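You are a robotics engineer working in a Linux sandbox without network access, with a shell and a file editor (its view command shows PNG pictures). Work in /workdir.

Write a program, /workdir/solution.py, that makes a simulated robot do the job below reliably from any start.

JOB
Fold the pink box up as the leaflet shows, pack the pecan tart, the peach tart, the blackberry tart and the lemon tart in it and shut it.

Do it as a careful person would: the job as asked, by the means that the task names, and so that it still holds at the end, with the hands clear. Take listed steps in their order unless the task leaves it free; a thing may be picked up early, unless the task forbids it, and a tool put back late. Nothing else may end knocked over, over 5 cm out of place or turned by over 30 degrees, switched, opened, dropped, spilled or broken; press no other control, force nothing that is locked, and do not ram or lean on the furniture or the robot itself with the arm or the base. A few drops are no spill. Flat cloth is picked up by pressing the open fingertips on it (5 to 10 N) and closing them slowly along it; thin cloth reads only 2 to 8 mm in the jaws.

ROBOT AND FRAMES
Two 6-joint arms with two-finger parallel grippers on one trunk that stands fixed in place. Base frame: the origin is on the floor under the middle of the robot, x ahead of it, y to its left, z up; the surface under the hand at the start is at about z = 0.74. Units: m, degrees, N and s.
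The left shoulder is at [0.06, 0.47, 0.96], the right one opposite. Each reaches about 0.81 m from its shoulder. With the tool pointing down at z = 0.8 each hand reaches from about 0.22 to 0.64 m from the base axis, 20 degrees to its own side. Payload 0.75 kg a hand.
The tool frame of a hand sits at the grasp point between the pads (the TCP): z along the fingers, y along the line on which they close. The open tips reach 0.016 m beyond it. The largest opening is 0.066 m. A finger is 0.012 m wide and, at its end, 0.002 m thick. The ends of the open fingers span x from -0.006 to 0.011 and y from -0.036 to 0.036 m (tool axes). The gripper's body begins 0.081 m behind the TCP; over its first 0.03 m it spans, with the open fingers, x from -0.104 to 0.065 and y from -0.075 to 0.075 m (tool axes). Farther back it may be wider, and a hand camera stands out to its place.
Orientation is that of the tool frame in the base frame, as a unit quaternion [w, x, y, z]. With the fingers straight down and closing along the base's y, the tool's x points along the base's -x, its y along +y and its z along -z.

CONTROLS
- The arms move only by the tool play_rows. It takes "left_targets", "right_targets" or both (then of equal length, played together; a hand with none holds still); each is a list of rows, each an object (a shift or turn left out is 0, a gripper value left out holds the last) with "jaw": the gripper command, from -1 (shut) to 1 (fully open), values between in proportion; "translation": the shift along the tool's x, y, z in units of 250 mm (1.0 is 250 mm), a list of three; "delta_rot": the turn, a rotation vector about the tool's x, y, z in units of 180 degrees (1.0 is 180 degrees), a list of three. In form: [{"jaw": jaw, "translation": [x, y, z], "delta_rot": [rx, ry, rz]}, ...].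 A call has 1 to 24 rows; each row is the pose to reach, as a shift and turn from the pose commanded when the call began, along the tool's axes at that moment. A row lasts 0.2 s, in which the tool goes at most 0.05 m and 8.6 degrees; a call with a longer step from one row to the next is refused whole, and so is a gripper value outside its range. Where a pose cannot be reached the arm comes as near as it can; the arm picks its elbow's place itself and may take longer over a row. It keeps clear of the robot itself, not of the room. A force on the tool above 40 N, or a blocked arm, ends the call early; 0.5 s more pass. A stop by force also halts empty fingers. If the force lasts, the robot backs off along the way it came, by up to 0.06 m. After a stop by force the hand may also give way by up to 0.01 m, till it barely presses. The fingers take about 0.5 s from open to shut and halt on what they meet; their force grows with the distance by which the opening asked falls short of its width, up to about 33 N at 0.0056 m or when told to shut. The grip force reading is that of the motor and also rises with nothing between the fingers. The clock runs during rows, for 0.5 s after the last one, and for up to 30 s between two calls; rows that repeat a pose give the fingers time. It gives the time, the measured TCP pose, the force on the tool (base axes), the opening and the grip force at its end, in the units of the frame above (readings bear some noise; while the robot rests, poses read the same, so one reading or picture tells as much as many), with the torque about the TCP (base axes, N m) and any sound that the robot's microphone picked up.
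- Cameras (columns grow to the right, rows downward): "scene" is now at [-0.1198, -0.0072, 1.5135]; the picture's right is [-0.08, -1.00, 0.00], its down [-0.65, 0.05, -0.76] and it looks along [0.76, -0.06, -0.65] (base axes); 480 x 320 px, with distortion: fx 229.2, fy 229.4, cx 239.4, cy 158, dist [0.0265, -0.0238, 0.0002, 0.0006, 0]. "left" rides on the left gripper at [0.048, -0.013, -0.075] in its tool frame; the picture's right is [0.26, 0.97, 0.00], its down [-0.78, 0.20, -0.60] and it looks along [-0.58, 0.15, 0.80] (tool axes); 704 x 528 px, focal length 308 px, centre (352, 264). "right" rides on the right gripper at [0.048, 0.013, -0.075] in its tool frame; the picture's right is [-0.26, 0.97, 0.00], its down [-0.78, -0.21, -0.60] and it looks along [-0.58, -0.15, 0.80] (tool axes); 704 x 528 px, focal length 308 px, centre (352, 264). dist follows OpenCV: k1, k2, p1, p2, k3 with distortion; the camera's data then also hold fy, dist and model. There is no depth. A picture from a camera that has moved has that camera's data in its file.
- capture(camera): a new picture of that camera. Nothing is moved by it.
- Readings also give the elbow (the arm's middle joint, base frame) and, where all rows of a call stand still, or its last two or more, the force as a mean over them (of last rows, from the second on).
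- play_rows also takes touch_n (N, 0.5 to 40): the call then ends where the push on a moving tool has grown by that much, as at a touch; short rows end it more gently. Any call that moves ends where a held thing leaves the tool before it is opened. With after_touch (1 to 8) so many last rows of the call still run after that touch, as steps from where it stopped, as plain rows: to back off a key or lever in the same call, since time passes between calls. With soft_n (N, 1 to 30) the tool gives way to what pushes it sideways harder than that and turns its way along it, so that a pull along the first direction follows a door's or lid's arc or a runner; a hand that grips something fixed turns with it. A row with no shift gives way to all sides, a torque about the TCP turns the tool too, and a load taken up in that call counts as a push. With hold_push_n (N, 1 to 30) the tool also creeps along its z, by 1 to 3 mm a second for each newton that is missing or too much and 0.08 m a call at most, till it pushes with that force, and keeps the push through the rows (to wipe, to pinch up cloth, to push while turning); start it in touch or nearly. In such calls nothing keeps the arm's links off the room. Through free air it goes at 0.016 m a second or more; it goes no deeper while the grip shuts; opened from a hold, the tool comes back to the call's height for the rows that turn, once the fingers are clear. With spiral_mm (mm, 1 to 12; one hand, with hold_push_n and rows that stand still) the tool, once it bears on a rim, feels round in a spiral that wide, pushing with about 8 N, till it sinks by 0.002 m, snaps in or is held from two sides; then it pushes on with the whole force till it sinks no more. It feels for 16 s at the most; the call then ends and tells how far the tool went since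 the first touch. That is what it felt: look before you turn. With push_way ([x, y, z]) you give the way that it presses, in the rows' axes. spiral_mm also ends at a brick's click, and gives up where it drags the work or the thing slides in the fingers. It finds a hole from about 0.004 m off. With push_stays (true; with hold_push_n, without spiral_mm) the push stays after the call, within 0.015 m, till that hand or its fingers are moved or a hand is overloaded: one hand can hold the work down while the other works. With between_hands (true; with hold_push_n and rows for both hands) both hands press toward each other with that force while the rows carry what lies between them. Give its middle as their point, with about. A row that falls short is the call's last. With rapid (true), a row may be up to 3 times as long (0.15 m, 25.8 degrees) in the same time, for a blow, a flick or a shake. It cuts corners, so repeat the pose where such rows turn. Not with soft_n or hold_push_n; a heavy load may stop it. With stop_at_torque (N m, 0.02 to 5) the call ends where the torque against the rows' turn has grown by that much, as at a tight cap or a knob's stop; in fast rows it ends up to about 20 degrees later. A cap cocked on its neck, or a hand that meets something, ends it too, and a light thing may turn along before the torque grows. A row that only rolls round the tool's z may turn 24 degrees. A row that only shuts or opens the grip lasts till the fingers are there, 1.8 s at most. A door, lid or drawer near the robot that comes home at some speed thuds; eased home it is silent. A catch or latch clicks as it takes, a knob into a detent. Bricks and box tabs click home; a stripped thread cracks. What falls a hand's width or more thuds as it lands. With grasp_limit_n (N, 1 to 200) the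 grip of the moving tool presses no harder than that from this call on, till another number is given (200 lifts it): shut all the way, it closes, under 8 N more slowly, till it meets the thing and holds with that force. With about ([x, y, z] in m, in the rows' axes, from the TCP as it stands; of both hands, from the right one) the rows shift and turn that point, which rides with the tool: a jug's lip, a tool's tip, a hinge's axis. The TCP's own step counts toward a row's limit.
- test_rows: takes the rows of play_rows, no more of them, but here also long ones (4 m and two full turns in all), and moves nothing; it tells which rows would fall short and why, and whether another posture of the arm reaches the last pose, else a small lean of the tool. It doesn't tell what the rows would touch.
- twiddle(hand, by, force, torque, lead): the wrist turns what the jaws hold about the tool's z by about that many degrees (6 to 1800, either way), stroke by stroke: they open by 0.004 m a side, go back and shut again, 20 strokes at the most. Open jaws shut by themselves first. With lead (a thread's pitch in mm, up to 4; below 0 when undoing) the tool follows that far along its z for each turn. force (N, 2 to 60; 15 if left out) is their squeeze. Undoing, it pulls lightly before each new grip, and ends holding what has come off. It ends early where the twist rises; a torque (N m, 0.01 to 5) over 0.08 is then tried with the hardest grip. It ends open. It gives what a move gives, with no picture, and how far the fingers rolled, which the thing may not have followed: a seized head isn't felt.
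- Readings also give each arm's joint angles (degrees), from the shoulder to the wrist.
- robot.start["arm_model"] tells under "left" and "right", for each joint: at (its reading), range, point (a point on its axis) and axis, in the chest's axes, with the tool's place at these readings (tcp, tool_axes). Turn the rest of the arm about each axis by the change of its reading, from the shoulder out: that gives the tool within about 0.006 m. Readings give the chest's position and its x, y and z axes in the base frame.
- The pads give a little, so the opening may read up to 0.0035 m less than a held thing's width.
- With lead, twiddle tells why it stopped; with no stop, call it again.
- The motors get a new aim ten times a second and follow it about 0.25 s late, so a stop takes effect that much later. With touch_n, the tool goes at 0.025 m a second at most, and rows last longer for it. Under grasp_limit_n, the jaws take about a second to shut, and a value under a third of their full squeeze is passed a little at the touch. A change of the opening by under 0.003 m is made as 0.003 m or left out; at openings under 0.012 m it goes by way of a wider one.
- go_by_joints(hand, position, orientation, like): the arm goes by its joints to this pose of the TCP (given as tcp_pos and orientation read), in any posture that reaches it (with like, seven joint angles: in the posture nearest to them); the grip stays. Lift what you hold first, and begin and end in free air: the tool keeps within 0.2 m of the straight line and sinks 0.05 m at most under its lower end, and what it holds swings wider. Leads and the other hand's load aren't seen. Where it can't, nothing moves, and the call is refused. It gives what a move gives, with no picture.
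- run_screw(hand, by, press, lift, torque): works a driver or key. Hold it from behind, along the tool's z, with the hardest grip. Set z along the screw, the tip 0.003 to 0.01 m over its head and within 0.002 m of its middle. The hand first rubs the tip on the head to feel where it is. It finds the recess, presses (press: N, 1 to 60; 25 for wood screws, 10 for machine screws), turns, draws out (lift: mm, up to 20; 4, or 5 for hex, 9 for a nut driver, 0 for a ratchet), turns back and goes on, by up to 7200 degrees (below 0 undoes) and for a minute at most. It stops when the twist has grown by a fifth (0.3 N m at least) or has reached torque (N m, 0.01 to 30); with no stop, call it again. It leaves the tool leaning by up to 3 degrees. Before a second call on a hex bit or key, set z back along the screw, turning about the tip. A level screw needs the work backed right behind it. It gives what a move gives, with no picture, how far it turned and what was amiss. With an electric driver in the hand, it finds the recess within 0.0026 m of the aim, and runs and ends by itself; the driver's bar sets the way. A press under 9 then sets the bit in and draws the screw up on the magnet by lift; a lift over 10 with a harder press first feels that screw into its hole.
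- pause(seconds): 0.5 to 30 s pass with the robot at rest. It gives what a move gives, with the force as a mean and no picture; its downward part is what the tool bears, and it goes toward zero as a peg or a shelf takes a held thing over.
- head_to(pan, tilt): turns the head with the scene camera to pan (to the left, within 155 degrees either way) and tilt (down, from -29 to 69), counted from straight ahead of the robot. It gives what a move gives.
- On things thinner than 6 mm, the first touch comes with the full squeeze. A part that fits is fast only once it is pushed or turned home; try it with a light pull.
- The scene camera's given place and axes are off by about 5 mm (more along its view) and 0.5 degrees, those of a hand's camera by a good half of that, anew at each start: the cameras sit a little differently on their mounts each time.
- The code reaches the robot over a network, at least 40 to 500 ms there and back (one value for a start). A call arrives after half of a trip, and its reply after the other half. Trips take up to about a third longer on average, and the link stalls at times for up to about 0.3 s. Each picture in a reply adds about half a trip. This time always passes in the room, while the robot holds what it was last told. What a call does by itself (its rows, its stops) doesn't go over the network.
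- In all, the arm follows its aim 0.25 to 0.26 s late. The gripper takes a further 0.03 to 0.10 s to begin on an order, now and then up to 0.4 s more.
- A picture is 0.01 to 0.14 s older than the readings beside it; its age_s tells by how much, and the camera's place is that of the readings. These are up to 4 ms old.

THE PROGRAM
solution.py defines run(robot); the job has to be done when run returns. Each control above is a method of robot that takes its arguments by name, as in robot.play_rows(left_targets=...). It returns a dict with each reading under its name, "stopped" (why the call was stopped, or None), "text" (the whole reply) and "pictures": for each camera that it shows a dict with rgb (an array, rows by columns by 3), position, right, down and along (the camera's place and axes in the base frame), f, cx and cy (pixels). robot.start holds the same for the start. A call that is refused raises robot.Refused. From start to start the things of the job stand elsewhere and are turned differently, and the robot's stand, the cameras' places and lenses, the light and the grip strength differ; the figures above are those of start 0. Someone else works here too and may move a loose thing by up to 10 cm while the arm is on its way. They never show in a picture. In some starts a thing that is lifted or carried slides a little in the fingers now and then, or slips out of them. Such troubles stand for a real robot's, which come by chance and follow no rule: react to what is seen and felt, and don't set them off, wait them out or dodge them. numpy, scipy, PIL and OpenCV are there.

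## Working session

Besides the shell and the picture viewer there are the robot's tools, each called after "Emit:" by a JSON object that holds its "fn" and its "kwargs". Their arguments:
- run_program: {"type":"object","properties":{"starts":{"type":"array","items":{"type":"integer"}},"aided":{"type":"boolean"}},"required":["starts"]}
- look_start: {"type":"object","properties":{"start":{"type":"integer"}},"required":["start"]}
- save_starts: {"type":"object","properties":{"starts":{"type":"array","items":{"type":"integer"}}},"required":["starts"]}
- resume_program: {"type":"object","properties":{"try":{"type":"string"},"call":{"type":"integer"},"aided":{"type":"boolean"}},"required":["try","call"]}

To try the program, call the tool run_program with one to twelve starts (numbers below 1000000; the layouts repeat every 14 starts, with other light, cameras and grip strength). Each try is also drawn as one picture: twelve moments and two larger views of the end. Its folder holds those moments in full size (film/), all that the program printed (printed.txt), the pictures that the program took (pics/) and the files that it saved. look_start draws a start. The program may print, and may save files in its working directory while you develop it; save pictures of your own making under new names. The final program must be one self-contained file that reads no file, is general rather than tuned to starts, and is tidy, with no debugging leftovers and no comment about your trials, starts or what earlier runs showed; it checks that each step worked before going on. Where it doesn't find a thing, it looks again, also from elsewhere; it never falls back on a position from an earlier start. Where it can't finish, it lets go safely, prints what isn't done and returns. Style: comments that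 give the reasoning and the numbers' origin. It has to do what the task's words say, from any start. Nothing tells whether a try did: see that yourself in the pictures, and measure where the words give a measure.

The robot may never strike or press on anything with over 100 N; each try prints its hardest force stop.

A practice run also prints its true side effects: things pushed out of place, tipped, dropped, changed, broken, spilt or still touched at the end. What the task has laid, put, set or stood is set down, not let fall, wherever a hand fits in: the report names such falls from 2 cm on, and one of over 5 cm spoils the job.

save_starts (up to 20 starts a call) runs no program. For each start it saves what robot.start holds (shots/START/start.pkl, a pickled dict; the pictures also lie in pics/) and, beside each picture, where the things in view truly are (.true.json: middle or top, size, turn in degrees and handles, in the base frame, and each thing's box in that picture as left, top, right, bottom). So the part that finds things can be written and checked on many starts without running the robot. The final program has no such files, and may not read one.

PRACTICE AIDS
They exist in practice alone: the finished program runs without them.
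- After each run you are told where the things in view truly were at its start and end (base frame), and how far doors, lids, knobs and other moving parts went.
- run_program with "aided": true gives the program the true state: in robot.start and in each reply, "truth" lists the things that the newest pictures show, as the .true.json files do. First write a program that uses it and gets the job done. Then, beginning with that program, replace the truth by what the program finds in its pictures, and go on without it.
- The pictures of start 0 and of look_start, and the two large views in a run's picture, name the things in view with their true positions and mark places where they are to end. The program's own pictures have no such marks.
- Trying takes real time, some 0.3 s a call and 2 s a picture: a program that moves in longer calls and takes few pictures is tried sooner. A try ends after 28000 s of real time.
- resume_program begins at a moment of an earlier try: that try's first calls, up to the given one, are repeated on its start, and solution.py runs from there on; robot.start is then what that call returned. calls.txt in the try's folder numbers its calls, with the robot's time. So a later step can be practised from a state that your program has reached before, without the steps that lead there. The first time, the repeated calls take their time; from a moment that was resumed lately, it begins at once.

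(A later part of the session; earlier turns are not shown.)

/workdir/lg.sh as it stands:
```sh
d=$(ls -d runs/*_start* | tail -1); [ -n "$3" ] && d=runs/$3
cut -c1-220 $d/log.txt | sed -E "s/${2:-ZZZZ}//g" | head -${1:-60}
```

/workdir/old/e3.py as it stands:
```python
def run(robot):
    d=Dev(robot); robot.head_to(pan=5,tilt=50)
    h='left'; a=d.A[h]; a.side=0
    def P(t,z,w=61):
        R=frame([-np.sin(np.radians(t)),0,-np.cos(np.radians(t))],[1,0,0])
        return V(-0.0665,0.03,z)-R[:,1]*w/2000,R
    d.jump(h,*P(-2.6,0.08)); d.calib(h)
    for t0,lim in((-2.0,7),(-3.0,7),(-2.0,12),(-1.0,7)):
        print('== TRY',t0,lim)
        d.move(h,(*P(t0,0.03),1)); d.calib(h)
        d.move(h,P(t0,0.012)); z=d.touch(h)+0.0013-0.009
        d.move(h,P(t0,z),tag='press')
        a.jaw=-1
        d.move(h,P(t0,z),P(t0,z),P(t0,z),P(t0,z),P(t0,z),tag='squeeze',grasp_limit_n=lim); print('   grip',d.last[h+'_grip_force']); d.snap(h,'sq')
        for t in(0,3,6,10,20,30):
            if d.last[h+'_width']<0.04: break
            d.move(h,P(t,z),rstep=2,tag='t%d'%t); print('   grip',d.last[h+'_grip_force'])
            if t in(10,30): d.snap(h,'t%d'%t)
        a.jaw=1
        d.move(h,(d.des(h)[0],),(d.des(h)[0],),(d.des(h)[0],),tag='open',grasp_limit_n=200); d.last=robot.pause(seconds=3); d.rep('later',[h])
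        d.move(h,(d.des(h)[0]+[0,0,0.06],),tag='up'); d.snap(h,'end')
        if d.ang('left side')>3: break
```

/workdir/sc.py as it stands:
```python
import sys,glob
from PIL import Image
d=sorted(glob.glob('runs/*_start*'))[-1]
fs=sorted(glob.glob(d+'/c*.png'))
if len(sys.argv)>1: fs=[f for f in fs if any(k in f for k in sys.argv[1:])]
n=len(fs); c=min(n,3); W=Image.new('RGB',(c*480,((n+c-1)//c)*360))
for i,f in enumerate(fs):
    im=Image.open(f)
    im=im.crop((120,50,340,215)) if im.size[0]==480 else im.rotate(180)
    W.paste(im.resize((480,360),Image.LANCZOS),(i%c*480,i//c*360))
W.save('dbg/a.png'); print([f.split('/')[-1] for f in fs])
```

```bash
cd /workdir && cat p6_steps.py
```

```text
# ---------------------------------------------------------------- folding

# At this tilt the outer fingertip grazes the table when the inner one is on the 3 mm card.
LEVEL = -2.4
SIDES = ["side-", "side+"]
RELEASE = 0.058                                # an opening that clears a tart's rim by 3.5 mm a side
UPRIGHT = 86                                   # a side wall whose ears swing clear of the floor


# The stroke for the front wall: the inner fingertip's y and z (mm, box axes), the hand's lean
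# toward the front (degrees) and the jaws' span (mm). It scoops up the inner wall's edge, goes
# round the front wall's crease and ends with the inner wall level over the box.
FRONT_UP = [(-205, 40, 30, 0), (-198, 2, 30, 0), (-186, 2, 30, 0), (-185, 8, 30, 0), (-183, 16, 30, 0),
            (-179, 26, 30, 0), (-171, 36, 30, 0), (-158, 47, 30, 0), (-142, 61, 30, 0), (-124, 75, 30, 20),
            (-103, 83, 30, 45), (-81, 86, 30, 66), (-60, 83, 30, 66), (-43, 77, 30, 66), (-38, 67, 25, 66),
            (-37, 58, 20, 66), (-37, 52, 15, 64)]
# Then round the inner wall's crease, 41 mm from it, while the outer finger backs the front wall.
FRONT_DOWN = [(-34, 53, 10, 49), (-35, 43, 3, 48), (-38, 35, 0, 45), (-42, 28, -2, 41), (-47, 22, -4, 36),
              (-53, 17, -5, 30), (-57, 12, -5, 26)]


def set_angle(most):
    """Where a crease comes to rest after being bent to most degrees."""
    return max(0.6 * (most - 10), 0)


def bend_for(rest):
    return rest / 0.6 + 10


def leaning(way, lean, roll):
    """A hand whose body leans by lean degrees toward way; at roll 0 its fingers close along way."""
    return hand_axes(-sin(lean) * way - cos(lean) * Z, way) @ turn(Z, roll)


def against(point, normal, R, depth=0.0):
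    """Where the tip is when the last depth of the shut fingers touches the plane through point."""
    return point - normal * (finger_points(0, (0, depth)) @ R.T @ normal).min()


def backed(pose, distance):
    return pose[0] - distance * pose[1][:, 2], pose[1]


class Job:
    def __init__(self, robot):
        self.rig = Rig(robot)
        self.eyes = Eyes(self.rig)
        self.left, self.right = self.rig.arms

    @property
    def box(self):
        return self.eyes.box

    def expect(self, angles):
        self.eyes.box = self.box.folded(angles)

    def plan(self, arms, path, other=None, leans=range(-30, 31, 5)):
        """Picks arm, camera side and lean about the closing line for the poses path(twist)."""
        options = []
        for rank, arm in enumerate(arms):
            for flip in (0, 180):
                for lean in leans:
                    twist = turn(Z, flip) @ turn(Y, lean)
                    poses = path(twist)
                    q = arm.ik(*poses[0])
                    if q is not None:
                        cost = 0.2 * abs(lean) + 3 * rank + 0.3 * abs(q[5] - arm.q[5])
                        options.append((cost, arm, poses, (arm, twist)))
        return self.rig.choose(options, other and other.outline(other.q))

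    def pin(self, name, offset):
        """Where the inner fingertip stands so that the outer one clears the flap's edge by 4.5 mm."""
        middle, out, along, _ = self.box.crease(name)
        inset = min(OPENING - 0.0045 - self.box.edge(name)[0], reach_of(name) + 0.003 - 0.006 * ("side" in name))
        # A wing's straight edge lies 16 mm nearer to the lid's end than its crease's middle.
        middle = middle + 0.016 * ("wing" in name) * self.box.axes[:, 1]
        return middle + offset * along + CARD / 2 * Z - inset * out, out, inset

    @staticmethod
    def rocked(pin, out, twist, tilt, span, lift=0.0):
        """The pose with the inner fingertip on pin, and the outer one raised by rocking over it."""
        R = hand_axes(sin(tilt) * out - cos(tilt) * Z, out) @ twist
        corner = TIP_HALF * abs(R[2, 0])       # a hand that leans stands on a corner of its tip
        return pin + span / 2 * (cos(tilt) * out + sin(tilt) * Z) + (lift + corner) * Z, R

    def straddle(self, arms, name, offset):
        """Brings the open hand over a flap and measures the flap from there."""
        creases = carried_by(name) if name == "wall top" else [name]
        for _ in range(4):
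            pin, out, _ = self.pin(name, offset)
            envelope = ((-3, OPENING, 0.07), (-3, OPENING), (20, 0.055), (42, 0.05), (45, 0.02))
            arm, twist = self.plan(arms, lambda t: [self.rocked(pin, out, t, *step) for step in envelope])
            self.rig.park(self.rig.other(arm))
            self.rig.travel(arm, *self.rocked(pin, out, twist, -3, OPENING, 0.075), OPENING)
            if not self.eyes.glance(arm, creases):
                # A flap that stands upright shows edge-on from here, so it is measured from aside.
                self.eyes.look(arm, creases)
                creases = []
            elif np.linalg.norm(self.pin(name, offset)[0] - pin) < 0.025:
                return arm, twist
        raise Trouble("the %s keeps moving away" % name)

    def touch_down(self, arm, pin, out, twist, tilt, press, **options):
        rig = self.rig
        rig.move(arm, *[Way(*self.rocked(pin, out, twist, tilt, OPENING, lift)) for lift in (0.06, 0.006)],
                 **options)
        rig.settle(arm)
        rig.move(arm, Way(*self.rocked(pin, out, twist, tilt, OPENING)), Way(), Way(push=-press * Z), step=0.003)

    def pinch(self, arm, twist, name, offset):
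        """Raises a flap that lies flat, or nearly so.

        The inner fingertip presses the card down beside the crease, and the outer pad squeezes the
        flap's edge and takes it up by friction as the hand rocks over the inner tip.
        """
        rig = self.rig
        pin, out, inset = self.pin(name, offset)
        length, rise = np.linalg.norm(self.box.edge(name)), self.box.edge(name)[1]
        # The inner tip slides under about 0.6 of the press. So the squeeze is light, and the arm
        # adds to it on the outer pad's side. A raised flap needs less, as the squeeze lifts it too.
        flat = rise < 0.006
        squeeze, push = 8 if flat else 6, -19 * Z - 4 * out
        self.touch_down(arm, pin, out, twist, LEVEL if flat else 0, 19, grasp_limit_n=squeeze)
        reached, tilt = 0, 0
        with suppress(Stopped):
            # Rock slowly at first: the outer tip can slide up to the edge only once the table
            # bears little of it, and must be there before it has risen by the card's thickness.
            rig.move(arm, *[Way(*self.rocked(pin, out, twist, lead, OPENING - 0.0045), 0, push)
                            for lead in np.r_[[LEVEL] * 5, np.linspace(LEVEL, 0, 12)] * flat])
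            self.note("pinch", arm)
            for goal in (10, 20, 31, 42):
                span = rig.gap(arm)
                if span < 0.5 * length:                        # the edge has slid on the pad, or off it
                    break
                # Rock about the inner tip where it now is.
                pin = pin + out * (out @ (rig.where(arm)[0] - pin) - span / 2 * cos(tilt))
                rig.move(arm, *[Way(*self.rocked(pin, out, twist, lead, span - 0.0002 * (lead - tilt)))
                                for lead in np.linspace(tilt, goal, 5)[1:]],
                         grasp_limit_n=float(max(4, squeeze - goal / 14)))
                self.note("t%d" % goal, arm)
                tilt, reached = goal, np.degrees(np.arcsin(rise / length)) + 1.2 * tilt
            # A crease takes its set slowly. The jaws stay as they are meanwhile.
            rig.move(arm, *[Way(width=max(rig.gap(arm) - 0.001, 0.001))] * (8 if reached > 30 else 1), Way(push=0 * Z))
        p, R = rig.where(arm)
        closing = R[:, 1] * np.sign(R[:, 1] @ out)
        # The outer tip goes beyond the flap's edge, so that the flap springs back without moving the box.
        clear = p + (OPENING - rig.gap(arm)) / 2 * closing + 0.004 * Z + (inset - 0.005) * out
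        rig.move(arm, Way(clear, R, OPENING), Way(), Way(), Way(clear - 0.07 * R[:, 2]), grasp_limit_n=200)
        self.expect({name: max(self.box.angle[name], set_angle(reached))})

    def rake(self, arm, twist, name, offset, most):
        """Bends a raised flap over to most degrees, or as far toward that as the jaws' span allows.

        The inner fingertip pins the card, and the outer one goes over the crease on an arc: high
        enough for a good lever, and well below the flap's edge.
        """
        rig = self.rig
        pin, out, inset = self.pin(name, offset)
        length = reach_of(name)
        # Tilted further, the gripper's rail would meet the opposite side wall or wing.
        limit = 28 if "side" in name else 32
        ways = []
        for fold in np.r_[np.arange(30, most, 8.0), most] - 3:     # the card's thickness adds 3 degrees
            radius = min(length - 0.014, np.sqrt(OPENING ** 2 - (inset * sin(fold)) ** 2) - inset * cos(fold),
                         inset * sin(limit) / max(sin(fold - limit), 0.1))
            tip = vec(inset + radius * cos(fold), radius * sin(fold))
            tilt, span = np.degrees(np.arctan2(tip[1], tip[0])), min(np.linalg.norm(tip), OPENING)
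            # The flap's edge must stay 2 mm short of the inner pad.
            if inset * cos(tilt) + length * cos(fold + 3 - tilt) < 0.002:
                break
            ways.append(Way(*self.rocked(pin, out, twist, tilt, span), span))
            reached = fold + 3
        self.touch_down(arm, pin, out, twist, 0, 14)
        rig.move(arm, *ways, *[Way()] * 10, step=0.005)
        self.note("most %d inset %d" % (reached, inset * 1000), arm)
        rig.move(arm, *ways[::-1], Way(*self.rocked(pin, out, twist, 0, OPENING), OPENING), Way(push=0 * Z),
                 Way(*self.rocked(pin, out, twist, 0, OPENING, 0.07)), step=0.01)
        self.expect({name: max(self.box.angle[name], set_angle(reached))})
        if reached > 140:
            # From 135 degrees on, a side's ears bear on the card beside it and bend back.
            self.expect(dict.fromkeys(carried_by(name)[1:], -10.0))

    def stand_up(self, arms, name, goal, offsets):
        """Creases a flap that lies on the table until it stays within 5 degrees of goal."""
        extra = 0
        for attempt in range(14):
            offset = offsets[attempt % len(offsets)]
            arm, twist = self.straddle(arms, name, offset)
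            before = self.box.angle[name]
            if before < 42:
                self.pinch(arm, twist, name, offset)
                continue
            self.rake(arm, twist, name, offset, min(bend_for(goal) + extra, 175))
            self.eyes.look(arm, [name])
            if self.box.angle[name] > goal - 5:
                return
            if before > 65:
                extra += (goal - self.box.angle[name]) / 0.6
        raise Trouble("the %s doesn't stay up" % name)

    # -- moving the box

    def drag(self, arm, x, y):
        """Slides the flat blank under two fingertips, which grip it better than the table does."""
        rig = self.rig
        start = self.box.point(0, 0.05, CARD)
        shift = vec(x - self.box.x, y - self.box.y, 0)
        across = np.cross(Z, unit(start - arm.shoulder))

        def path(twist):
            R = hand_axes(-Z, across) @ twist
            return [(against(start + step, Z, R), R) for step in (0.06 * Z, 0 * Z, shift, shift + 0.06 * Z)]

        above, first, last, clear = path(self.plan([arm], path)[1])
        rig.park(rig.other(arm))
        rig.travel(arm, *above, OPENING)
        rig.move(arm, Way(first[0] + 0.005 * Z), Way(*first), Way(push=-14 * Z), Way(), step=0.012)
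        rig.move(arm, Way(*last), Way(), Way(push=0 * Z), Way(*clear), step=0.012)
        self.eyes.box = self.box.copy(x=x, y=y)
        if not self.eyes.glance(arm):
            self.eyes.locate()
            self.eyes.look(arm)

    def grip_poses(self, box, name, offset, twist, angle=UPRIGHT):
        """The hand on a side wall that stands upright, 20 mm below its top edge."""
        R, t = box.folded({name: angle}).frames()[name]
        side = X if name == "side+" else -X
        return t + R @ (0.108 * side + offset * Y), R @ hand_axes(-side, Z) @ twist

    def grip(self, arm, name, pose):
        rig = self.rig
        rig.travel(arm, *backed(pose, 0.06), 0.05)
        rig.move(arm, Way(*pose), Way())
        rig.settle(arm)
        rig.move(arm, Way(width=0.012), Way(), Way(width=0), *[Way()] * 3, grasp_limit_n=200)
        self.note("grip", arm)
        if not 0.0005 < rig.gap(arm) < 0.006:
            self.let_go(arm)
            raise Trouble("the side wall was not between the fingers")

    def let_go(self, arm):
        """Lifts a hand that holds the box, by a wall or by pressing on it."""
        rig = self.rig
        rig.move(arm, Way(push=0 * Z), Way(), Way(width=0.03 * (rig.gap(arm) > 0.0005)), Way(), Way(),
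                 Way(*backed(arm.pose(), 0.07)))

    def carry(self, x, y, yaw):
        """Takes the box by a side wall and slides it to a new place; yaw may differ by any amount."""
        rig, box = self.rig, self.box
        stages = [box.copy(x=box.x + f * (x - box.x), y=box.y + f * (y - box.y), yaw=box.yaw + f * (yaw - box.yaw))
                  for f in np.linspace(0, 1, 2 + int(abs(yaw - box.yaw) / 10))]
        options, things = [], self.eyes.things()
        for name, arm, flip, lean, offset in product(SIDES, rig.arms, (0, 180), range(-30, 31, 10), (-0.04, 0, 0.04)):
            poses = [self.grip_poses(stage, name, offset, turn(Z, flip) @ turn(Y, lean)) for stage in stages]
            if box.angle[name] > 50 and hand_room(things, *poses[0]) > 0.015:
                options.append((0.2 * abs(lean) + 50 * abs(offset), arm,
                                [backed(poses[0], 0.06), *poses, backed(poses[-1], 0.06)], (arm, name, poses)))
        arm, name, poses = rig.choose(options, things=self.eyes.things(box=False))
        rig.park(rig.other(arm))
        self.grip(arm, name, poses[0])
        rig.move(arm, *[Way(*pose) for pose in poses[1:]], Way(), step=0.012, turn_step=4)
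        self.note("carried", arm)
        self.let_go(arm)
        self.eyes.box = self.box.copy(x=x, y=y, yaw=wrap(yaw))
        self.eyes.look(arm, SIDES)

    def hold_side(self, arm, name, away, angle=UPRIGHT):
        """Holds a side wall upright and presses the box down by it; the hand leans toward away."""
        options = []
        for flip, lean, offset in product((0, 180), range(-40, 41, 5), (0.02, 0.04)):
            pose = self.grip_poses(self.box, name, offset * away[1], turn(Z, flip) @ turn(Y, lean), angle)
            toward = self.box.axes @ away
            cost = 0.2 * abs(np.degrees(np.arcsin(-pose[1][:, 2] @ toward)) - 30) + 3 * pose[1][:, 0] @ toward
            options.append((cost - 50 * offset, arm, [backed(pose, 0.06), pose], pose))
        other = self.rig.other(arm)
        self.grip(arm, name, self.rig.choose(options, other.outline(other.q)))
        self.rig.move(arm, Way(push=-10 * Z))

    # -- folding with one hand while the other holds the box

    def hold(self, arm, spot, away, leans=(40, 35, 30, 25)):
        """Presses the box down with shut fingers; the hand leans away from the work."""
        rig = self.rig
        point, options = self.box.point(*spot), []
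        for (rank, lean), heading, roll in product(enumerate(leans), (0, -20, 20), range(0, 360, 90)):
            R = leaning(turn(Z, heading) @ self.box.axes @ away, lean, roll)
            poses = [(against(point, Z, R) + lift * Z, R) for lift in (0.075, 0.005, 0)]
            # The dummy camera, on the tool's -x side, stands out the most: keep it off the work.
            options.append((rank + 0.1 * abs(heading) + 6 * (R[:, 0] @ self.box.axes @ away), arm, poses, poses))
        above, near, down = rig.choose(options)
        rig.park(rig.other(arm))
        rig.travel(arm, *above, 0)
        rig.move(arm, Way(*near), Way(), Way(*down), Way(push=-10 * Z))

    def sweep(self, arm, name, most):
        """Pushes an ear or a side round to most degrees with shut fingers, and lets it come back."""
        rig, other = self.rig, self.rig.other(arm)
        start = self.box.angle[name]
        frames = [self.box.folded({name: angle}).frames()[name]
                  for angle in np.r_[np.arange(start - 18, most, 9.0), most]]
        # On the outer face, 16 mm under the top edge; on an ear, 36 mm from its crease.
        spot = vec(0.110 if "+" in name else -0.110,
                   0.1145 if "back" in name else -0.1145 if "front" in name else -0.05, -CARD / 2)
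        inward = unit((arm.shoulder - self.box.middle(name)) * vec(1, 1, 0))
        options = []
        for lean, heading, roll in product(range(0, 36, 5), (0, -30, 30), range(0, 360, 45)):
            R = leaning(turn(Z, heading) @ inward, lean, roll)
            arc = [(against(t + F @ spot, -F[:, 2], R, 0.016), R) for F, t in frames]
            poses = [(arc[0][0] + 0.05 * Z, R), *arc]
            options.append((0.3 * lean + 0.02 * abs(heading), arm, poses[::3] + poses[-1:], poses))
        poses = rig.choose(options, other.outline(other.q))
        rig.travel(arm, *poses[0], 0)
        rig.move(arm, *[Way(*pose) for pose in poses[1:]], *[Way()] * 10)
        self.note("sweep %s %d" % (name, most), arm)
        back = poses[:0:-1][:9]
        rig.move(arm, *[Way(*pose) for pose in back], Way(back[-1][0] + 0.05 * Z))
        self.expect({name: max(start, set_angle(most))})

    def turn_in_ear(self, arm, name, goal):
        extra = 0
        for _ in range(4):
            self.sweep(arm, name, min(bend_for(goal) + extra, 165))
            self.eyes.look(arm, [name, PANELS[name][0]])
            if self.box.angle[name] > goal - 8:
                return
            extra += min((goal - self.box.angle[name]) / 0.6, 15)
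        raise Trouble("the %s doesn't stay in" % name)

    def roll_front(self, worker, holder):
        """Raises the front wall, rolls the inner wall over the ears and clicks its tabs in.

        The ears fit under the wall top only with the sides upright, and the sides spring back
        to 85 degrees. So the holder keeps one side up until the wall top has caught its ear,
        and then goes over to the other side.
        """
        rig, box = self.rig, self.box
        front = box.axes @ -Y

        def way(twist, y, z, lean, span, push=None):
            R = leaning(front, lean, 0)
            tip = box.point(0, y * MM, z * MM) + span * MM / 2 * R[:, 1]
            return Way(tip + TIP_HALF * abs((R @ twist)[2, 0]) * Z, R @ twist, span * MM, push)

        def poses(twist):
            return [(w.p, w.R) for w in (way(twist, *row) for row in FRONT_UP + FRONT_DOWN)]

        twist = self.plan([worker], poses)[1]
        self.hold_side(holder, "side+", Y, 91)
        rig.travel(worker, *poses(twist)[0], 0)
        rig.move(worker, *[way(twist, *row, -1.5 * front * (-150 < row[0] < -60)) for row in FRONT_UP[1:]], step=0.006)
        self.note("level", worker)
        self.let_go(holder)
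        self.hold_side(holder, "side-", Y, 91)
        self.note("level", worker)
        for row in FRONT_DOWN:
            # Jaws that close during a move make the robot think that it lost a load.
            rig.move(worker, Way(width=row[3] * MM))
            rig.move(worker, way(twist, *row, -4 * Z), step=0.004)
            self.note("down %s" % (row,), worker)
        # The tabs now stand on the floor. Rocking the shut hand forward lifts them by 3 mm, so
        # that they slide to their slots, and rocking it back presses them in.
        rig.clicks = 0
        rig.move(worker, Way(width=0), *[Way()] * 4, grasp_limit_n=200)
        self.note("squeezed", worker)
        for swing in (5, 8, 11):
            for lean, push in ((swing, 0), (-swing, 8)):
                rocked = way(twist, -71, 15 + 0.2 * lean, lean, 12, -push * Z)
                rig.move(worker, Way(rocked.p, rocked.R, 0, rocked.push), Way(), Way(), turn_step=3)
                self.note("rock %d" % lean, worker)
            if rig.clicks:
                break
        upright = way(twist, -72, 15, 0, 12, -8 * Z)
        rig.move(worker, Way(upright.p, upright.R, 0, upright.push), turn_step=3)
        self.note("upright", worker)
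        if not rig.clicks:
            raise Trouble("the inner wall's tabs did not click")
        self.expect({"front wall": 90, "wall top": 82, "inner wall": 98, "side+": 90, "side-": 90,
                     "front ear+": 90, "front ear-": 90})
        self.let_go(holder)

    # -- packing

    def quarter(self, centre):
        """Which quarter of the box a tart fills properly; None if it is elsewhere."""
        local = ((centre - self.box.point(0, 0.002, 0)) @ self.box.axes)[:2]
        # Nearer to the middle it would crowd the others, and farther out a wing would cut into it.
        return tuple(np.sign(local)) if 0.024 < abs(local).min() and abs(local).max() < 0.04 else None

    def tart_options(self, arm, centre, leans, width, things):
        """Ways to hold a tart at centre, 13 mm over its foot, with the fingers clear of the things."""
        options = []
        for heading, lean in product(range(0, 360, 15), leans):
            R = turn(Z, heading) @ hand_axes(-Z, Y) @ turn(Y, lean)
            p = centre - 0.0055 * Z + 0.005 * R[:, 2]
            q, room = arm.ik(p, R), hand_room(things, p, R, width) / MM
            if q is not None and room > 1:
                options.append((2 * max(9 - room, 0) + 0.3 * abs(q[5]), arm, [(p + 0.07 * Z, R), (p, R)], (p, R, lean)))
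        return options

    def plan_tart(self, arm, centre):
        """How to take a tart, and how to set it into a free quarter of the box."""
        rig, eyes = self.rig, self.eyes
        things = eyes.things()
        things = things[(np.linalg.norm(things - centre, axis=1) > 0.028)]
        others = [other for _, other in eyes.tarts if other is not centre]
        slots = [self.box.point(sx * spread, 0.002 + sy * spread, CRUST - TABLE - 0.001)
                 for sx, sy, spread in product((-1, 1), (-1, 1), (0.030, 0.033))
                 if (sx, sy) not in map(self.quarter, others)]
        slots = [slot for slot in slots if all(np.linalg.norm(slot - other) > 0.055 for other in others)]
        width = RELEASE if abs((centre - self.box.point(0, 0, 0)) @ self.box.axes).max() < 0.08 else OPENING
        takes = [(cost + 0.25 * abs(way[2]), *rest, way)
                 for cost, *rest, way in self.tart_options(arm, centre, range(-35, 36, 5), width, things)]
        for side in (takes, [t for t in takes if t[3][2] > 0], [t for t in takes if t[3][2] < 0]):
            with suppress(Trouble):
                take = rig.choose(side)
                # The tart can swivel between the pads, so the hand may lean a little otherwise at the end.
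                puts = [(cost + 0.3 * abs(way[2] - take[2]), *rest, way) for slot in slots for cost, *rest, way
                        in self.tart_options(arm, slot, take[2] + np.arange(-15, 16, 5), RELEASE, things)]
                return take[:2], rig.choose(puts)[:2], width
        raise Trouble("no way to get a tart into the box")

    def move_tart(self, arm, centre):
        rig, eyes = self.rig, self.eyes
        (p, R), put, width = self.plan_tart(arm, centre)
        rig.travel(arm, p + 0.07 * Z, R, width)
        # Someone may move it until the last moment, so look again twice on the way down.
        for lift in (0.07, 0.026):
            rig.move(arm, Way(p + lift * Z), Way())
            seen = [new for _, new in eyes.spot_tarts(arm, centre, 0.07) if np.linalg.norm(new - centre) < 0.008]
            if not seen:
                rig.move(arm, Way(p + 0.07 * Z))
                return
            p, centre = p + seen[0] - centre, seen[0]
        rig.settle(arm)
        rig.move(arm, Way(p), Way(), step=0.012)
        # 4 N holds a tart's weight ten times over, and dents come at 7 N.
        rig.move(arm, Way(width=0), *[Way()] * 5, grasp_limit_n=4)
        self.note("took", arm)
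        eyes.tarts = [tart for tart in eyes.tarts if tart[1] is not centre]
        lead = R.T @ (rig.where(arm)[0] - p)
        with suppress(Stopped):
            if rig.gap(arm) > 0.034:
                # The tart keeps its place between the pads, wherever the hand came to rest.
                p, R = put[0] + put[1] @ (lead * [1, 0, 1]), put[1]
                rig.move(arm, Way(arm.pose()[0] + 0.06 * Z), step=0.012, carrying=True)
                rig.travel(arm, p + 0.06 * Z, R, height=0.068, carrying=True)
                self.note("over", arm)
                if rig.gap(arm) > 0.034:
                    rig.move(arm, Way(p + 0.026 * Z), Way(), step=0.012, carrying=True)
                    rig.settle(arm, carrying=True)
                    rig.move(arm, Way(p), Way(), step=0.006, carrying=True)
                    self.note("put", arm)
        # The cup tapers, so the jaws open past its rim before they rise.
        rig.move(arm, Way(width=RELEASE), *[Way()] * 3, Way(arm.pose()[0] + 0.06 * Z), step=0.012)

    def pack(self, arm, tray):
        """Sets the tarts into the box in the order asked, each in a quarter of its own."""
        eyes = self.eyes
        self.rig.park(self.rig.other(arm))
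        # A tart that was moved or has slipped is looked for on the sheet, on its way, and round about.
        between = (tray + self.box.point(0, 0, 0)) / 2
        places = [tray, between] + [spot + 0.12 * way for spot in (between, tray) for way in (X, -X)] + [tray - 0.13 * Y]
        for _ in range(14):
            eyes.look(arm)
            eyes.spot_tarts(arm, self.box.point(0, 0, 0), 0.06)
            if len({self.quarter(centre) for _, centre in eyes.tarts} - {None}) == len(TARTS):
                return
            for place in places:
                if len(eyes.tarts) < len(TARTS):
                    eyes.search_tarts(arm, place)
            loose = [tart for tart in eyes.tarts if self.quarter(tart[1]) is None]
            if not loose:
                raise Trouble("a tart is nowhere to be seen")
            self.move_tart(arm, min(loose, key=lambda tart: TARTS.index(tart[0]))[1])
        raise Trouble("the tarts don't stay where they are set")

    def note(self, *words):
        pass
```

```bash
cd /workdir && cat p5_eyes.py
```

```text
# How far a hand's camera may be from where it is reckoned (m, rad), before and after calibration.
ROUGH_SLACK = np.repeat([0.008, 0.05], 3)
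FINE_SLACK = np.repeat([0.001, 0.004], 3)


class Eyes:
    """Takes pictures, calibrates the arms by them and keeps track of the box."""

    def __init__(self, rig):
        self.rig = rig
        self.box = None
        self.tarts = []                        # (kind, middle of its crust)
        rig.things = self.things
        self.blank, self.nominal, self.slack, self.surveys = {}, {}, {}, []
        for arm in rig.arms:
            view = View(rig.reply["pictures"][arm.name], arm.name)
            p, R = rig.read_tcp(arm)
            self.blank[arm] = view
            self.nominal[arm] = R.T @ (view.t - p) - TIP, R.T @ view.R
            self.slack[arm] = ROUGH_SLACK
        self.mount = dict(self.nominal)

    def things(self, box=True):
        """Points on the tarts, and on those parts of the box that stand up."""
        points = [centre + 0.027 * CIRCLE[::2] for _, centre in self.tarts] + [np.zeros((0, 3))]
        if box:
            Rs, ts = panel_frames(self.box)
            edges = (np.einsum("nij,nj->ni", Rs[EDGE_PANEL], EDGE_PLACE) + ts[EDGE_PANEL])[::2]
            R, t = self.box.frames()["lid"]
            points += [edges, t + np.array(list(product((-0.036, 0, 0.036), (0.17, 0.21, 0.25), [0]))) @ R.T]
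        points = np.vstack(points)
        return points[points[:, 2] > TABLE + 0.012]

    def camera(self, arm, p, R):
        """The place and axes of a hand's camera when the fingertips have this pose."""
        place, axes = self.mount[arm]
        return p + R @ place, R @ axes

    def snap(self, arm):
        picture = self.rig.robot.capture(camera=arm.name)["pictures"][arm.name]
        view = View(picture, arm.name).placed(*self.camera(arm, *self.rig.where(arm)))
        view.arm, view.slack, view.joints = arm, self.slack[arm], self.rig.read_joints(arm)
        return self.masked(view, self.rig.other(arm))

    @staticmethod
    def masked(view, arm):
        """The view without the part that this arm's hand covers."""
        p, R = arm.pose()
        view.clear = view.clear.copy()
        for points in (finger_points(arm.width + 0.006), HAND_BODY):
            pixels, depth = view.project(p + points @ R.T)
            if (depth > 0.03).sum() > 2:
                cv2.fillConvexPoly(view.clear, cv2.convexHull(pixels[depth > 0.03].astype("i4")), 0)
        return view

    def viewpoints(self, arm, target, distance, height):
        """Reachable hand poses that put the target in the part of the picture clear of the fingers."""
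        place, axes = self.mount[arm]
        ray = unit(axes @ vec(0, -0.33, 1))
        other = self.rig.other(arm)
        busy, things = other.outline(other.q), self.things()
        poses = []
        for lean, headings in ((0, [0]), (20, range(0, 360, 45)), (38, range(0, 360, 45))):
            for heading in headings:
                sight = turn(Z, heading) @ vec(sin(lean), 0, -cos(lean))
                for roll in range(0, 360, 45):
                    R = turn(sight, roll) @ hand_axes(sight, Y) @ hand_axes(ray, Y).T
                    p = target - distance * sight - R @ place
                    low = (p + np.vstack([HAND_BODY, 0.035 * Y, -0.035 * Y]) @ R.T)[:, 2].min()
                    if (low > TABLE + height and hand_room(things, p, R, OPENING) > 0.02
                            and self.rig.margin(arm, [(p, R)], busy, things) > 8):
                        poses.append((p, R))
        return poses

    def aim(self, arm, target, doubt, distance=0.2, height=0.08, avoid=()):
        """Goes to the viewpoint that tells the most, at little travel and unlike those to avoid."""
        def worth(pose):
            q = arm.ik(*pose)
            view = self.masked(self.blank[arm].placed(*self.camera(arm, *pose)), self.rig.other(arm))
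            view.slack = FINE_SLACK
            novelty = min([np.linalg.norm(q - old) for old in avoid] + [1.5])
            return promise(view, self.box, doubt) - 0.5 * np.linalg.norm(q - arm.q) + 3 * novelty

        poses = self.viewpoints(arm, target, distance, height) or self.viewpoints(arm, target, 0.3, height)
        if not poses:
            raise Trouble("no place to look from")
        self.rig.travel(arm, *max(poses, key=worth), OPENING, height)

    def survey(self, arm, spots):
        """Pictures of the box from unlike postures, each with its camera fitted to the box."""
        views = []
        for spot in spots:
            self.aim(arm, self.box.point(*spot), POSE_DOUBT, avoid=[v.joints + arm.zero for v in views])
            view = self.snap(arm)
            view.slack = ROUGH_SLACK
            _, (view,), _ = refine([view], self.box, {}, (30, 30, 20, 12, 8, 5, 3, 2))
            found, due = support([view], self.box)
            if found > max(60, 0.6 * due):
                views.append(view)
        if len(views) < len(spots) - 1:
            raise Trouble("the box is not where it was seen")
        return views

    def calibrate(self, views):
        """Solves for the joints' zero errors and the cameras' mounts, from these and earlier surveys."""
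        self.surveys.append((self.box, [Outline(view, self.box).search(2) for view in views]))
        arms = self.rig.arms
        own = {arm: [o.view for _, outlines in self.surveys for o in outlines if o.view.arm is arm]
               for arm in arms}
        corners = {arm: np.median([tip_corners(view, arm.name) for view in own[arm]], axis=0)
                   for arm in arms if own[arm]}
        # Zero errors are under a degree at the arm and some degrees at the wrist; then the mount.
        per_arm = np.r_[np.radians([0.7, 0.7, 0.7, 3, 3, 3]), [0.003] * 3, [0.005] * 3]
        spread = np.r_[per_arm, per_arm, [0.03, 0.03, 8] * len(self.surveys)]
        zeros = {}

        def misfit(x):
            errors, v = [x], x * spread
            for arm, part in zip(arms, v[:24].reshape(2, 12)):
                place, axes = self.nominal[arm]
                zeros[arm], self.mount[arm] = part[:6], (place + part[6:9], rot(part[9:]) @ axes)
                if own[arm]:
                    tips = own[arm][0].placed(*self.mount[arm]).project(TIP_CORNERS - TIP)[0]
                    errors.append(((tips - corners[arm]) / 0.4).ravel())
            for (box, outlines), move in zip(self.surveys, v[24:].reshape(-1, 3)):
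                self.box = changed(box, dict(zip(POSE_DOUBT, move)))
                frames = panel_frames(self.box)
                for o in outlines:
                    t, R = self.camera(o.view.arm, *o.view.arm.fk(o.view.joints + zeros[o.view.arm]))
                    errors.append(o.misfit(frames, np.r_[t - o.view.t, rotvec(R @ o.view.R.T)]) * o.clarity / 4)
            return np.concatenate(errors)

        misfit(least_squares(misfit, np.zeros(len(spread)), loss="soft_l1").x)
        for arm in corners:
            arm.q, arm.zero = arm.q + zeros[arm] - arm.zero, zeros[arm]
            self.slack[arm] = FINE_SLACK

    def overview(self):
        """The scene camera's picture, with both arms out of its way."""
        for arm in self.rig.arms:
            self.rig.park(arm)
        return View(self.rig.robot.capture(camera="scene")["pictures"]["scene"])

    def locate(self, turned=40):
        """Finds the box again, to about a centimetre, when the hands' cameras have lost it."""
        self.box, _ = find_box(self.overview(), self.box, self.box.yaw + np.arange(-turned, turned + 1, 5))

    def glance(self, arm, creases=()):
        """Measures the box's place and the named creases from where the hand is; tells whether it could."""
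        view = self.snap(arm)
        for _ in range(2):
            box, self.views, self.doubt = measure([view], self.box, creases)
            if not borne_out(self.views, box, None, 25):
                return False
            unsure = [name for name in creases if not borne_out(self.views, box, carried_by(name), 8)]
            self.box = box.folded({name: self.box.angle[name] for name in unsure})
            if not unsure:
                return True
        return False

    def look(self, arm, creases=(), **aiming):
        """The same from a viewpoint chosen for it, and from others if that one won't do."""
        target = np.mean([self.box.middle(name) for name in ("floor", *creases, *creases)], axis=0)
        tried = []
        for distance in (0.2, 0.2, 0.28, 0.28):
            self.aim(arm, target, {**POSE_DOUBT, **dict.fromkeys(creases, 10.0)}, distance, avoid=tried, **aiming)
            if self.glance(arm, creases):
                return
            tried.append(arm.q)
        raise Trouble("the box is not as it should be")

    def spot_tarts(self, arm, middle, reach):
        """Notes the tarts that the hand's camera shows round middle, and forgets those that are gone."""
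        view = self.snap(arm)
        middle = vec(*middle[:2], CRUST)
        found = find_tarts(view, self.box, middle, reach)

        def replaced(centre):
            in_sight = view.shows(*view.project(centre + 0.03 * CIRCLE)).mean() > 0.8
            return (in_sight and abs(centre - middle).max() < reach
                    or any(np.linalg.norm(centre - new) < 0.045 for _, new in found))

        self.tarts = [tart for tart in self.tarts if not replaced(tart[1])] + found
        return found

    def search_tarts(self, arm, middle, distance=0.26):
        """The same from the nearest viewpoint over middle."""
        poses = self.viewpoints(arm, vec(*middle[:2], CRUST), distance, 0.06)
        if poses:
            pose = min(poses, key=lambda pose: np.linalg.norm(arm.ik(*pose) - arm.q) + 4 * pose[1][2, 2])
            self.rig.travel(arm, *pose, OPENING)
            self.spot_tarts(arm, middle, 0.14)
```

Emit:
{"fn": "resume_program", "kwargs": {"try": "061_start8", "call": 579, "aided": true}}

```text
start 8: the program ran to its end; ended at 1232 s after 25 calls; force stops 0; side effects: tart box lid is still touched; picture: runs/063_start8/film.png
truly, at the start (base frame, m): pink box middle [0.445, 0.049, 0.741], turned 1.0 degrees; pecan tart middle [0.453, -0.267, 0.755], turned -179.0 degrees; pink box inside top [0.445, 0.051, 0.743], turned 1.0 degrees; peach tart middle [0.371, -0.269, 0.755], turned -142.0 degrees; blackberry tart middle [0.455, -0.357, 0.755], turned -105.0 degrees; lemon tart middle [0.373, -0.359, 0.755], turned -68.0 degrees; small baking sheet middle [0.413, -0.313, 0.744], turned -179.0 degrees; pink box left side middle [0.343, 0.048, 0.741], turned to -0.0 degrees (shut 90.0, open 0.0); pink box left front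 ear middle [0.344, -0.059, 0.741], turned to -0.0 degrees (shut 90.0, open 0.0); pink box left back ear middle [0.342, 0.155, 0.741], turned to 0.0 degrees (shut 90.0, open 0.0); pink box front wall middle [0.446, -0.058, 0.741], turned to -0.0 degrees (shut 90.0, open 0.0); pink box wall top middle [0.446, -0.087, 0.741], turned to -0.0 degrees (shut 90.0, open 0.0); pink box inner wall middle [0.446, -0.115, 0.741], turned to 0.0 degrees (shut 90.0, open 0.0); pink box back wall middle [0.444, 0.157, 0.741], turned to -0.0 degrees (shut 90.0, open 0.0); pink box left lid wing middle [0.351, 0.261, 0.741], turned to 0.0 degrees (shut 90.0, open 0.0); pink box right side middle [0.547, 0.05, 0.741], turned to -0.0 degrees (shut 90.0, open 0.0)
truly, at the end (base frame, m): pink box middle [0.417, -0.053, 0.741], turned -1.0 degrees; pink box inside top [0.417, -0.051, 0.743], turned -1.0 degrees; blackberry tart middle [0.387, -0.082, 0.754], turned -77.0 degrees; lemon tart middle [0.445, -0.084, 0.754], turned 53.0 degrees; pink box lid middle [0.417, -0.04, 0.817], turned to 75.3 degrees (shut 90.0, open 0.0); pink box lid flap middle [0.416, -0.119, 0.823], turned to 88.2 degrees (shut 90.0, open 0.0); pink box wall top middle [0.416, -0.131, 0.793], turned to 79.8 degrees (shut 90.0, open 0.0); pink box front wall middle [0.416, -0.134, 0.767], turned to 89.5 degrees (shut 90.0, open 0.0); pink box inner wall middle [0.416, -0.127, 0.768], turned to 99.2 degrees (shut 90.0, open 0.0); pink box left lid wing middle [0.346, -0.048, 0.8], turned to 91.7 degrees (shut 90.0, open 0.0); pink box right lid wing middle [0.489, -0.05, 0.8], turned to 90.9 degrees (shut 90.0, open 0.0); pink box left side middle [0.34, -0.051, 0.767], turned to 89.5 degrees (shut 90.0,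 open 0.0); pink box right side middle [0.494, -0.054, 0.767], turned to 89.5 degrees (shut 90.0, open 0.0); pink box back wall middle [0.418, 0.031, 0.767], turned to 85.6 degrees (shut 90.0, open 0.0); pink box left back ear middle [0.37, 0.027, 0.767], turned to 89.3 degrees (shut 90.0, open 0.0); pink box right back ear middle [0.466, 0.025, 0.767], turned to 89.3 degrees (shut 90.0, open 0.0)
truly, parts that move: pink box left side turns from 90 (shut) to 0 (open) degrees: -0 at the start, -0 to 89.5 on the way, 89.5 at the end; pink box left front ear turns from 90 (shut) to 0 (open) degrees: -0 at the start, -0 to -0 on the way, -0 at the end; pink box left back ear turns from 90 (shut) to 0 (open) degrees: 0 at the start, 0 to 89.3 on the way, 89.3 at the end; pink box front wall turns from 90 (shut) to 0 (open) degrees: -0 at the start, -0 to 89.6 on the way, 89.5 at the end; pink box wall top turns from 90 (shut) to 0 (open) degrees: -0 at the start, -0 to 79.8 on the way, 79.8 at the end; pink box inner wall turns from 90 (shut) to 0 (open) degrees: 0 at the start, 0 to 99.3 on the way, 99.2 at the end; pink box back wall turns from 90 (shut) to 0 (open) degrees: -0 at the start, -0 to 90.5 on the way, 85.6 at the end; pink box left lid wing turns from 90 (shut) to 0 (open) degrees: 0 at the start, 0 to 91.8 on the way, 91.7 at the end
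```

```bash
cd /workdir && sh lg.sh 40 ' (S[-+]|FE[-+]|FW|BE[-+])=[0-9]+'; python3 sc.py
```

```text
#583 horn R e[ 0.6 -0.3 -0.9] F[2 1 4] w18.7 (417.0 -41.0 0.0) WT=80 IW=99 BW=24 FL=88
#586 (30, 0, 0.055) L e[-0.2 -0.1  0.4] F[-1  0 -5] w0.0 (417.0 -41.0 0.0) WT=80 IW=99 BW=28 W+=91 W-=92 FL=88
#587 (50, 2.5, 0.055) L e[-0.7  0.1 -0.1] F[-1  0 -4] w0.0 (417.0 -41.0 1.0) WT=80 IW=99 BW=48 LID=4 W+=91 W-=92 FL=88
#588 (70, 5.0, 0.055) L e[ 1.9  1.5 -1. ] F[-6  5  1] w0.0 (417.0 -43.0 0.0) WT=80 IW=99 BW=68 LID=7 W+=91 W-=92 FL=88
#589 (90, 7.5, 0.055) L e[ 1.6  1.9 -0.9] F[-4  5  1] w0.0 (417.0 -43.0 0.0) WT=80 IW=99 BW=90 LID=7 W+=91 W-=92 FL=88
#591 (90, 30, 0.047) L e[ 3.6  2.5 -0.9] F[-7  8  1] w0.0 (418.0 -44.0 0.0) WT=80 IW=99 BW=90 LID=28 W+=91 W-=92 FL=88
#592 (90, 50, 0.041) L e[ 3.1  3.3 -0.8] F[-6  8  2] w0.0 (418.0 -44.0 0.0) WT=80 IW=99 BW=90 LID=48 W+=91 W-=92 FL=88
CK C call 593 t 1220.1
#594 (90, 58, 0.038) L e[ 0.4 -0.9  0.3] F[-7  8  3] w0.0 (418.0 -45.0 0.0) WT=80 IW=99 BW=90 LID=57 W+=91 W-=92 FL=88
#595 (90, 66, 0.036) L e[-0.   0.4 -1.4] F[-6  8  4] w0.0 (418.0 -45.0 0.0) WT=80 IW=99 BW=90 LID=65 W+=91 W-=92 FL=97
#596 (90, 74, 0.034) L e[-0.2  2.4 -3.1] F[-6  7  5] w0.0 (418.0 -45.0 0.0) WT=80 IW=99 BW=90 LID=74 W+=91 W-=92 FL=106
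#597 (90, 82, 0.032) L e[ 0.1  2.9 -2.4] F[-6  9  6] w0.0 (419.0 -46.0 0.0) WT=80 IW=99 BW=90 LID=82 W+=91 W-=92 FL=110
#597 R R e[ 0.8 -3.8 -4.8] F[ 1 -1  1] w18.3 (419.0 -46.0 0.0) WT=80 IW=99 BW=90 LID=82 W+=91 W-=92 FL=110
CK D call 598 t 1225.4
#599 R off L e[-3.5 -1.4 -4. ] F[-4  6  3] w0.0 (416.0 -51.0 -1.0) WT=80 IW=99 BW=90 LID=84 W+=91 W-=92 FL=95
#600 (90, 90, 0.03) L e[-3.5  1.6 -4.5] F[-7 10 11] w0.0 (417.0 -52.0 -1.0) WT=80 IW=99 BW=90 LID=92 W+=91 W-=92 FL=88
CK shut call 601 t 1228.8
#602 lift10 L e[-2.2 -2.8  3.6] F[ 8 -9 -5] w0.0 (417.0 -53.0 -1.0) WT=80 IW=99 BW=87 LID=86 W+=91 W-=92 FL=91
#603 lift40 L e[-2.3 -0.9 -0.7] F[ 0 -1 -5] w0.0 (417.0 -53.0 -1.0) WT=80 IW=99 BW=86 LID=75 W+=91 W-=92 FL=88
['c590_A.png', 'c593_B.png', 'c598_D2.png', 'c601_shut.png', 'c604_end.png']
```

View /workdir/dbg/a.png

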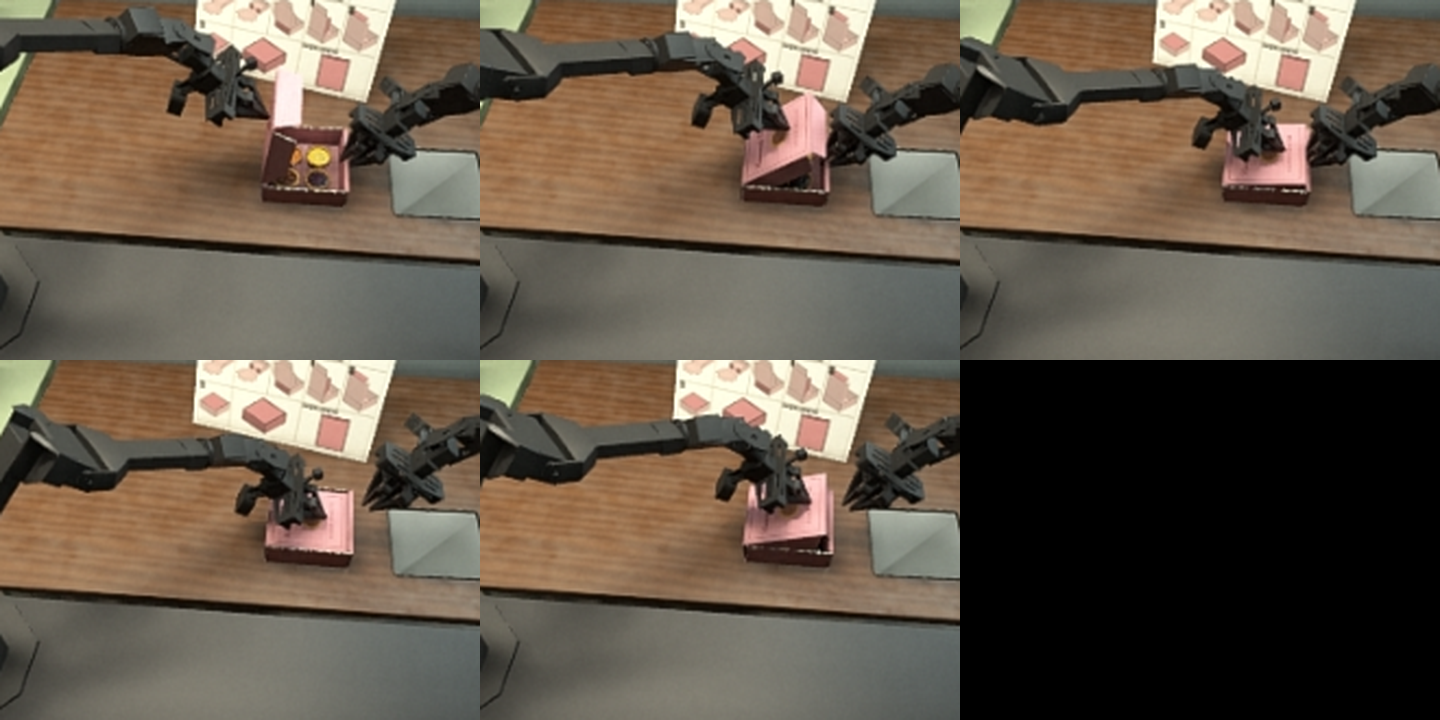

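```bash
cd /workdir
ls runs/057_start8 | head -20; for r in 052 054 057 060; do echo "== $r"; ls runs/${r}_start8/*.py 2>/dev/null; done; sed -n '/^def main/,$p' runs/057_start8/solution.py 2>/dev/null; cat e1.py; cat e3.py | head -30
```

```text
c492_tip.png
c500_end.png
calls.txt
ck_tipped.pkl
film
film.png
log.txt
pics
printed.txt
solution.py
v067.pkl
v067_left.png
== 052
runs/052_start8/solution.py
== 054
runs/054_start8/solution.py
== 057
runs/057_start8/solution.py
== 060
runs/060_start8/solution.py
def main(robot):
    j,done=begin(robot,'056_start8/ck_ready.pkl'); rig,eyes=j.rig,j.eyes; L,R=rig.arms
    box=j.box; back=box.axes@Y; across=box.axes@X
    pivot=box.point(0,0.0815,CARD/2)
    def tipped(pose,a):
        T=turn(across,-a); return pivot+T@(pose[0]-pivot),T@pose[1]
    opts=[]
    for flip,lean,offset in product((0,180),range(-40,41,5),(0.0,0.02,0.04)):
        pose=j.grip_poses(box,'side-',offset,turn(Z,flip)@turn(Y,lean),90)
        poses=[tipped(pose,a) for a in range(0,71,10)]
        if pose[1][:,0]@back>0: opts.append((0.3*abs(np.degrees(np.arcsin(pose[1][:,2]@back))-35)+100*offset,L,[backed(pose,0.06),*poses],(poses,lean,offset)))
    poses,lean,offset=rig.choose(opts); log('lean',lean,offset)
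    j.grip(L,'side-',poses[0])
    for k in (2,4,6,7):
        rig.move(L,*[Way(*p,push=-4*Z) for p in poses[k-1:k+1]],turn_step=3); j.note('tip %d'%(10*k),L)
    rig.move(L,*[Way()]*10); j.scene('tip')
    for k in (4,2,0):
        rig.move(L,*[Way(*p) for p in poses[k:k+3][::-1]],turn_step=3); j.note('tip %d'%(10*k),L)
    j.let_go(L); j.expect({'back wall':36}); eyes.look(L,['back wall','lid']); j.note('after'); j.ck('tipped'); rig.park(L); j.scene('end'); j.note('end')
def main(robot):
    j,_=begin(robot,'023_start8/ck_cal.pkl'); rig,eyes=j.rig,j.eyes; L,R=rig.arms
    j.drag(L,0.43,0.23)
    j.stand_up([L],'side+',73,[0.0]); j.ck('s1')
    j.stand_up([L],'side-',73,[0.0]); j.ck('s2')
    for k in range(1):
        arm,tw=j.straddle([L],'wall top',0); j.pinch(arm,tw,'wall top',0); eyes.look(arm,['wall top','inner wall'])
    j.ck('wt')
    j.carry(0.43,0.04,0); j.ck('st')
    j.hold(L,(0,0.05,CARD),Y)
    for n in ('front ear-','front ear+'): j.turn_in_ear(R,n,80)
    j.ck('fe')
def main(robot):
    j,done=begin(robot,'060_start8/ck_S3.pkl'); rig,eyes=j.rig,j.eyes; L,R=rig.arms
    j.pack(R,vec(0.413,-0.313,TABLE)); j.ck('packed'); rig.park(R); j.scene('end')
```

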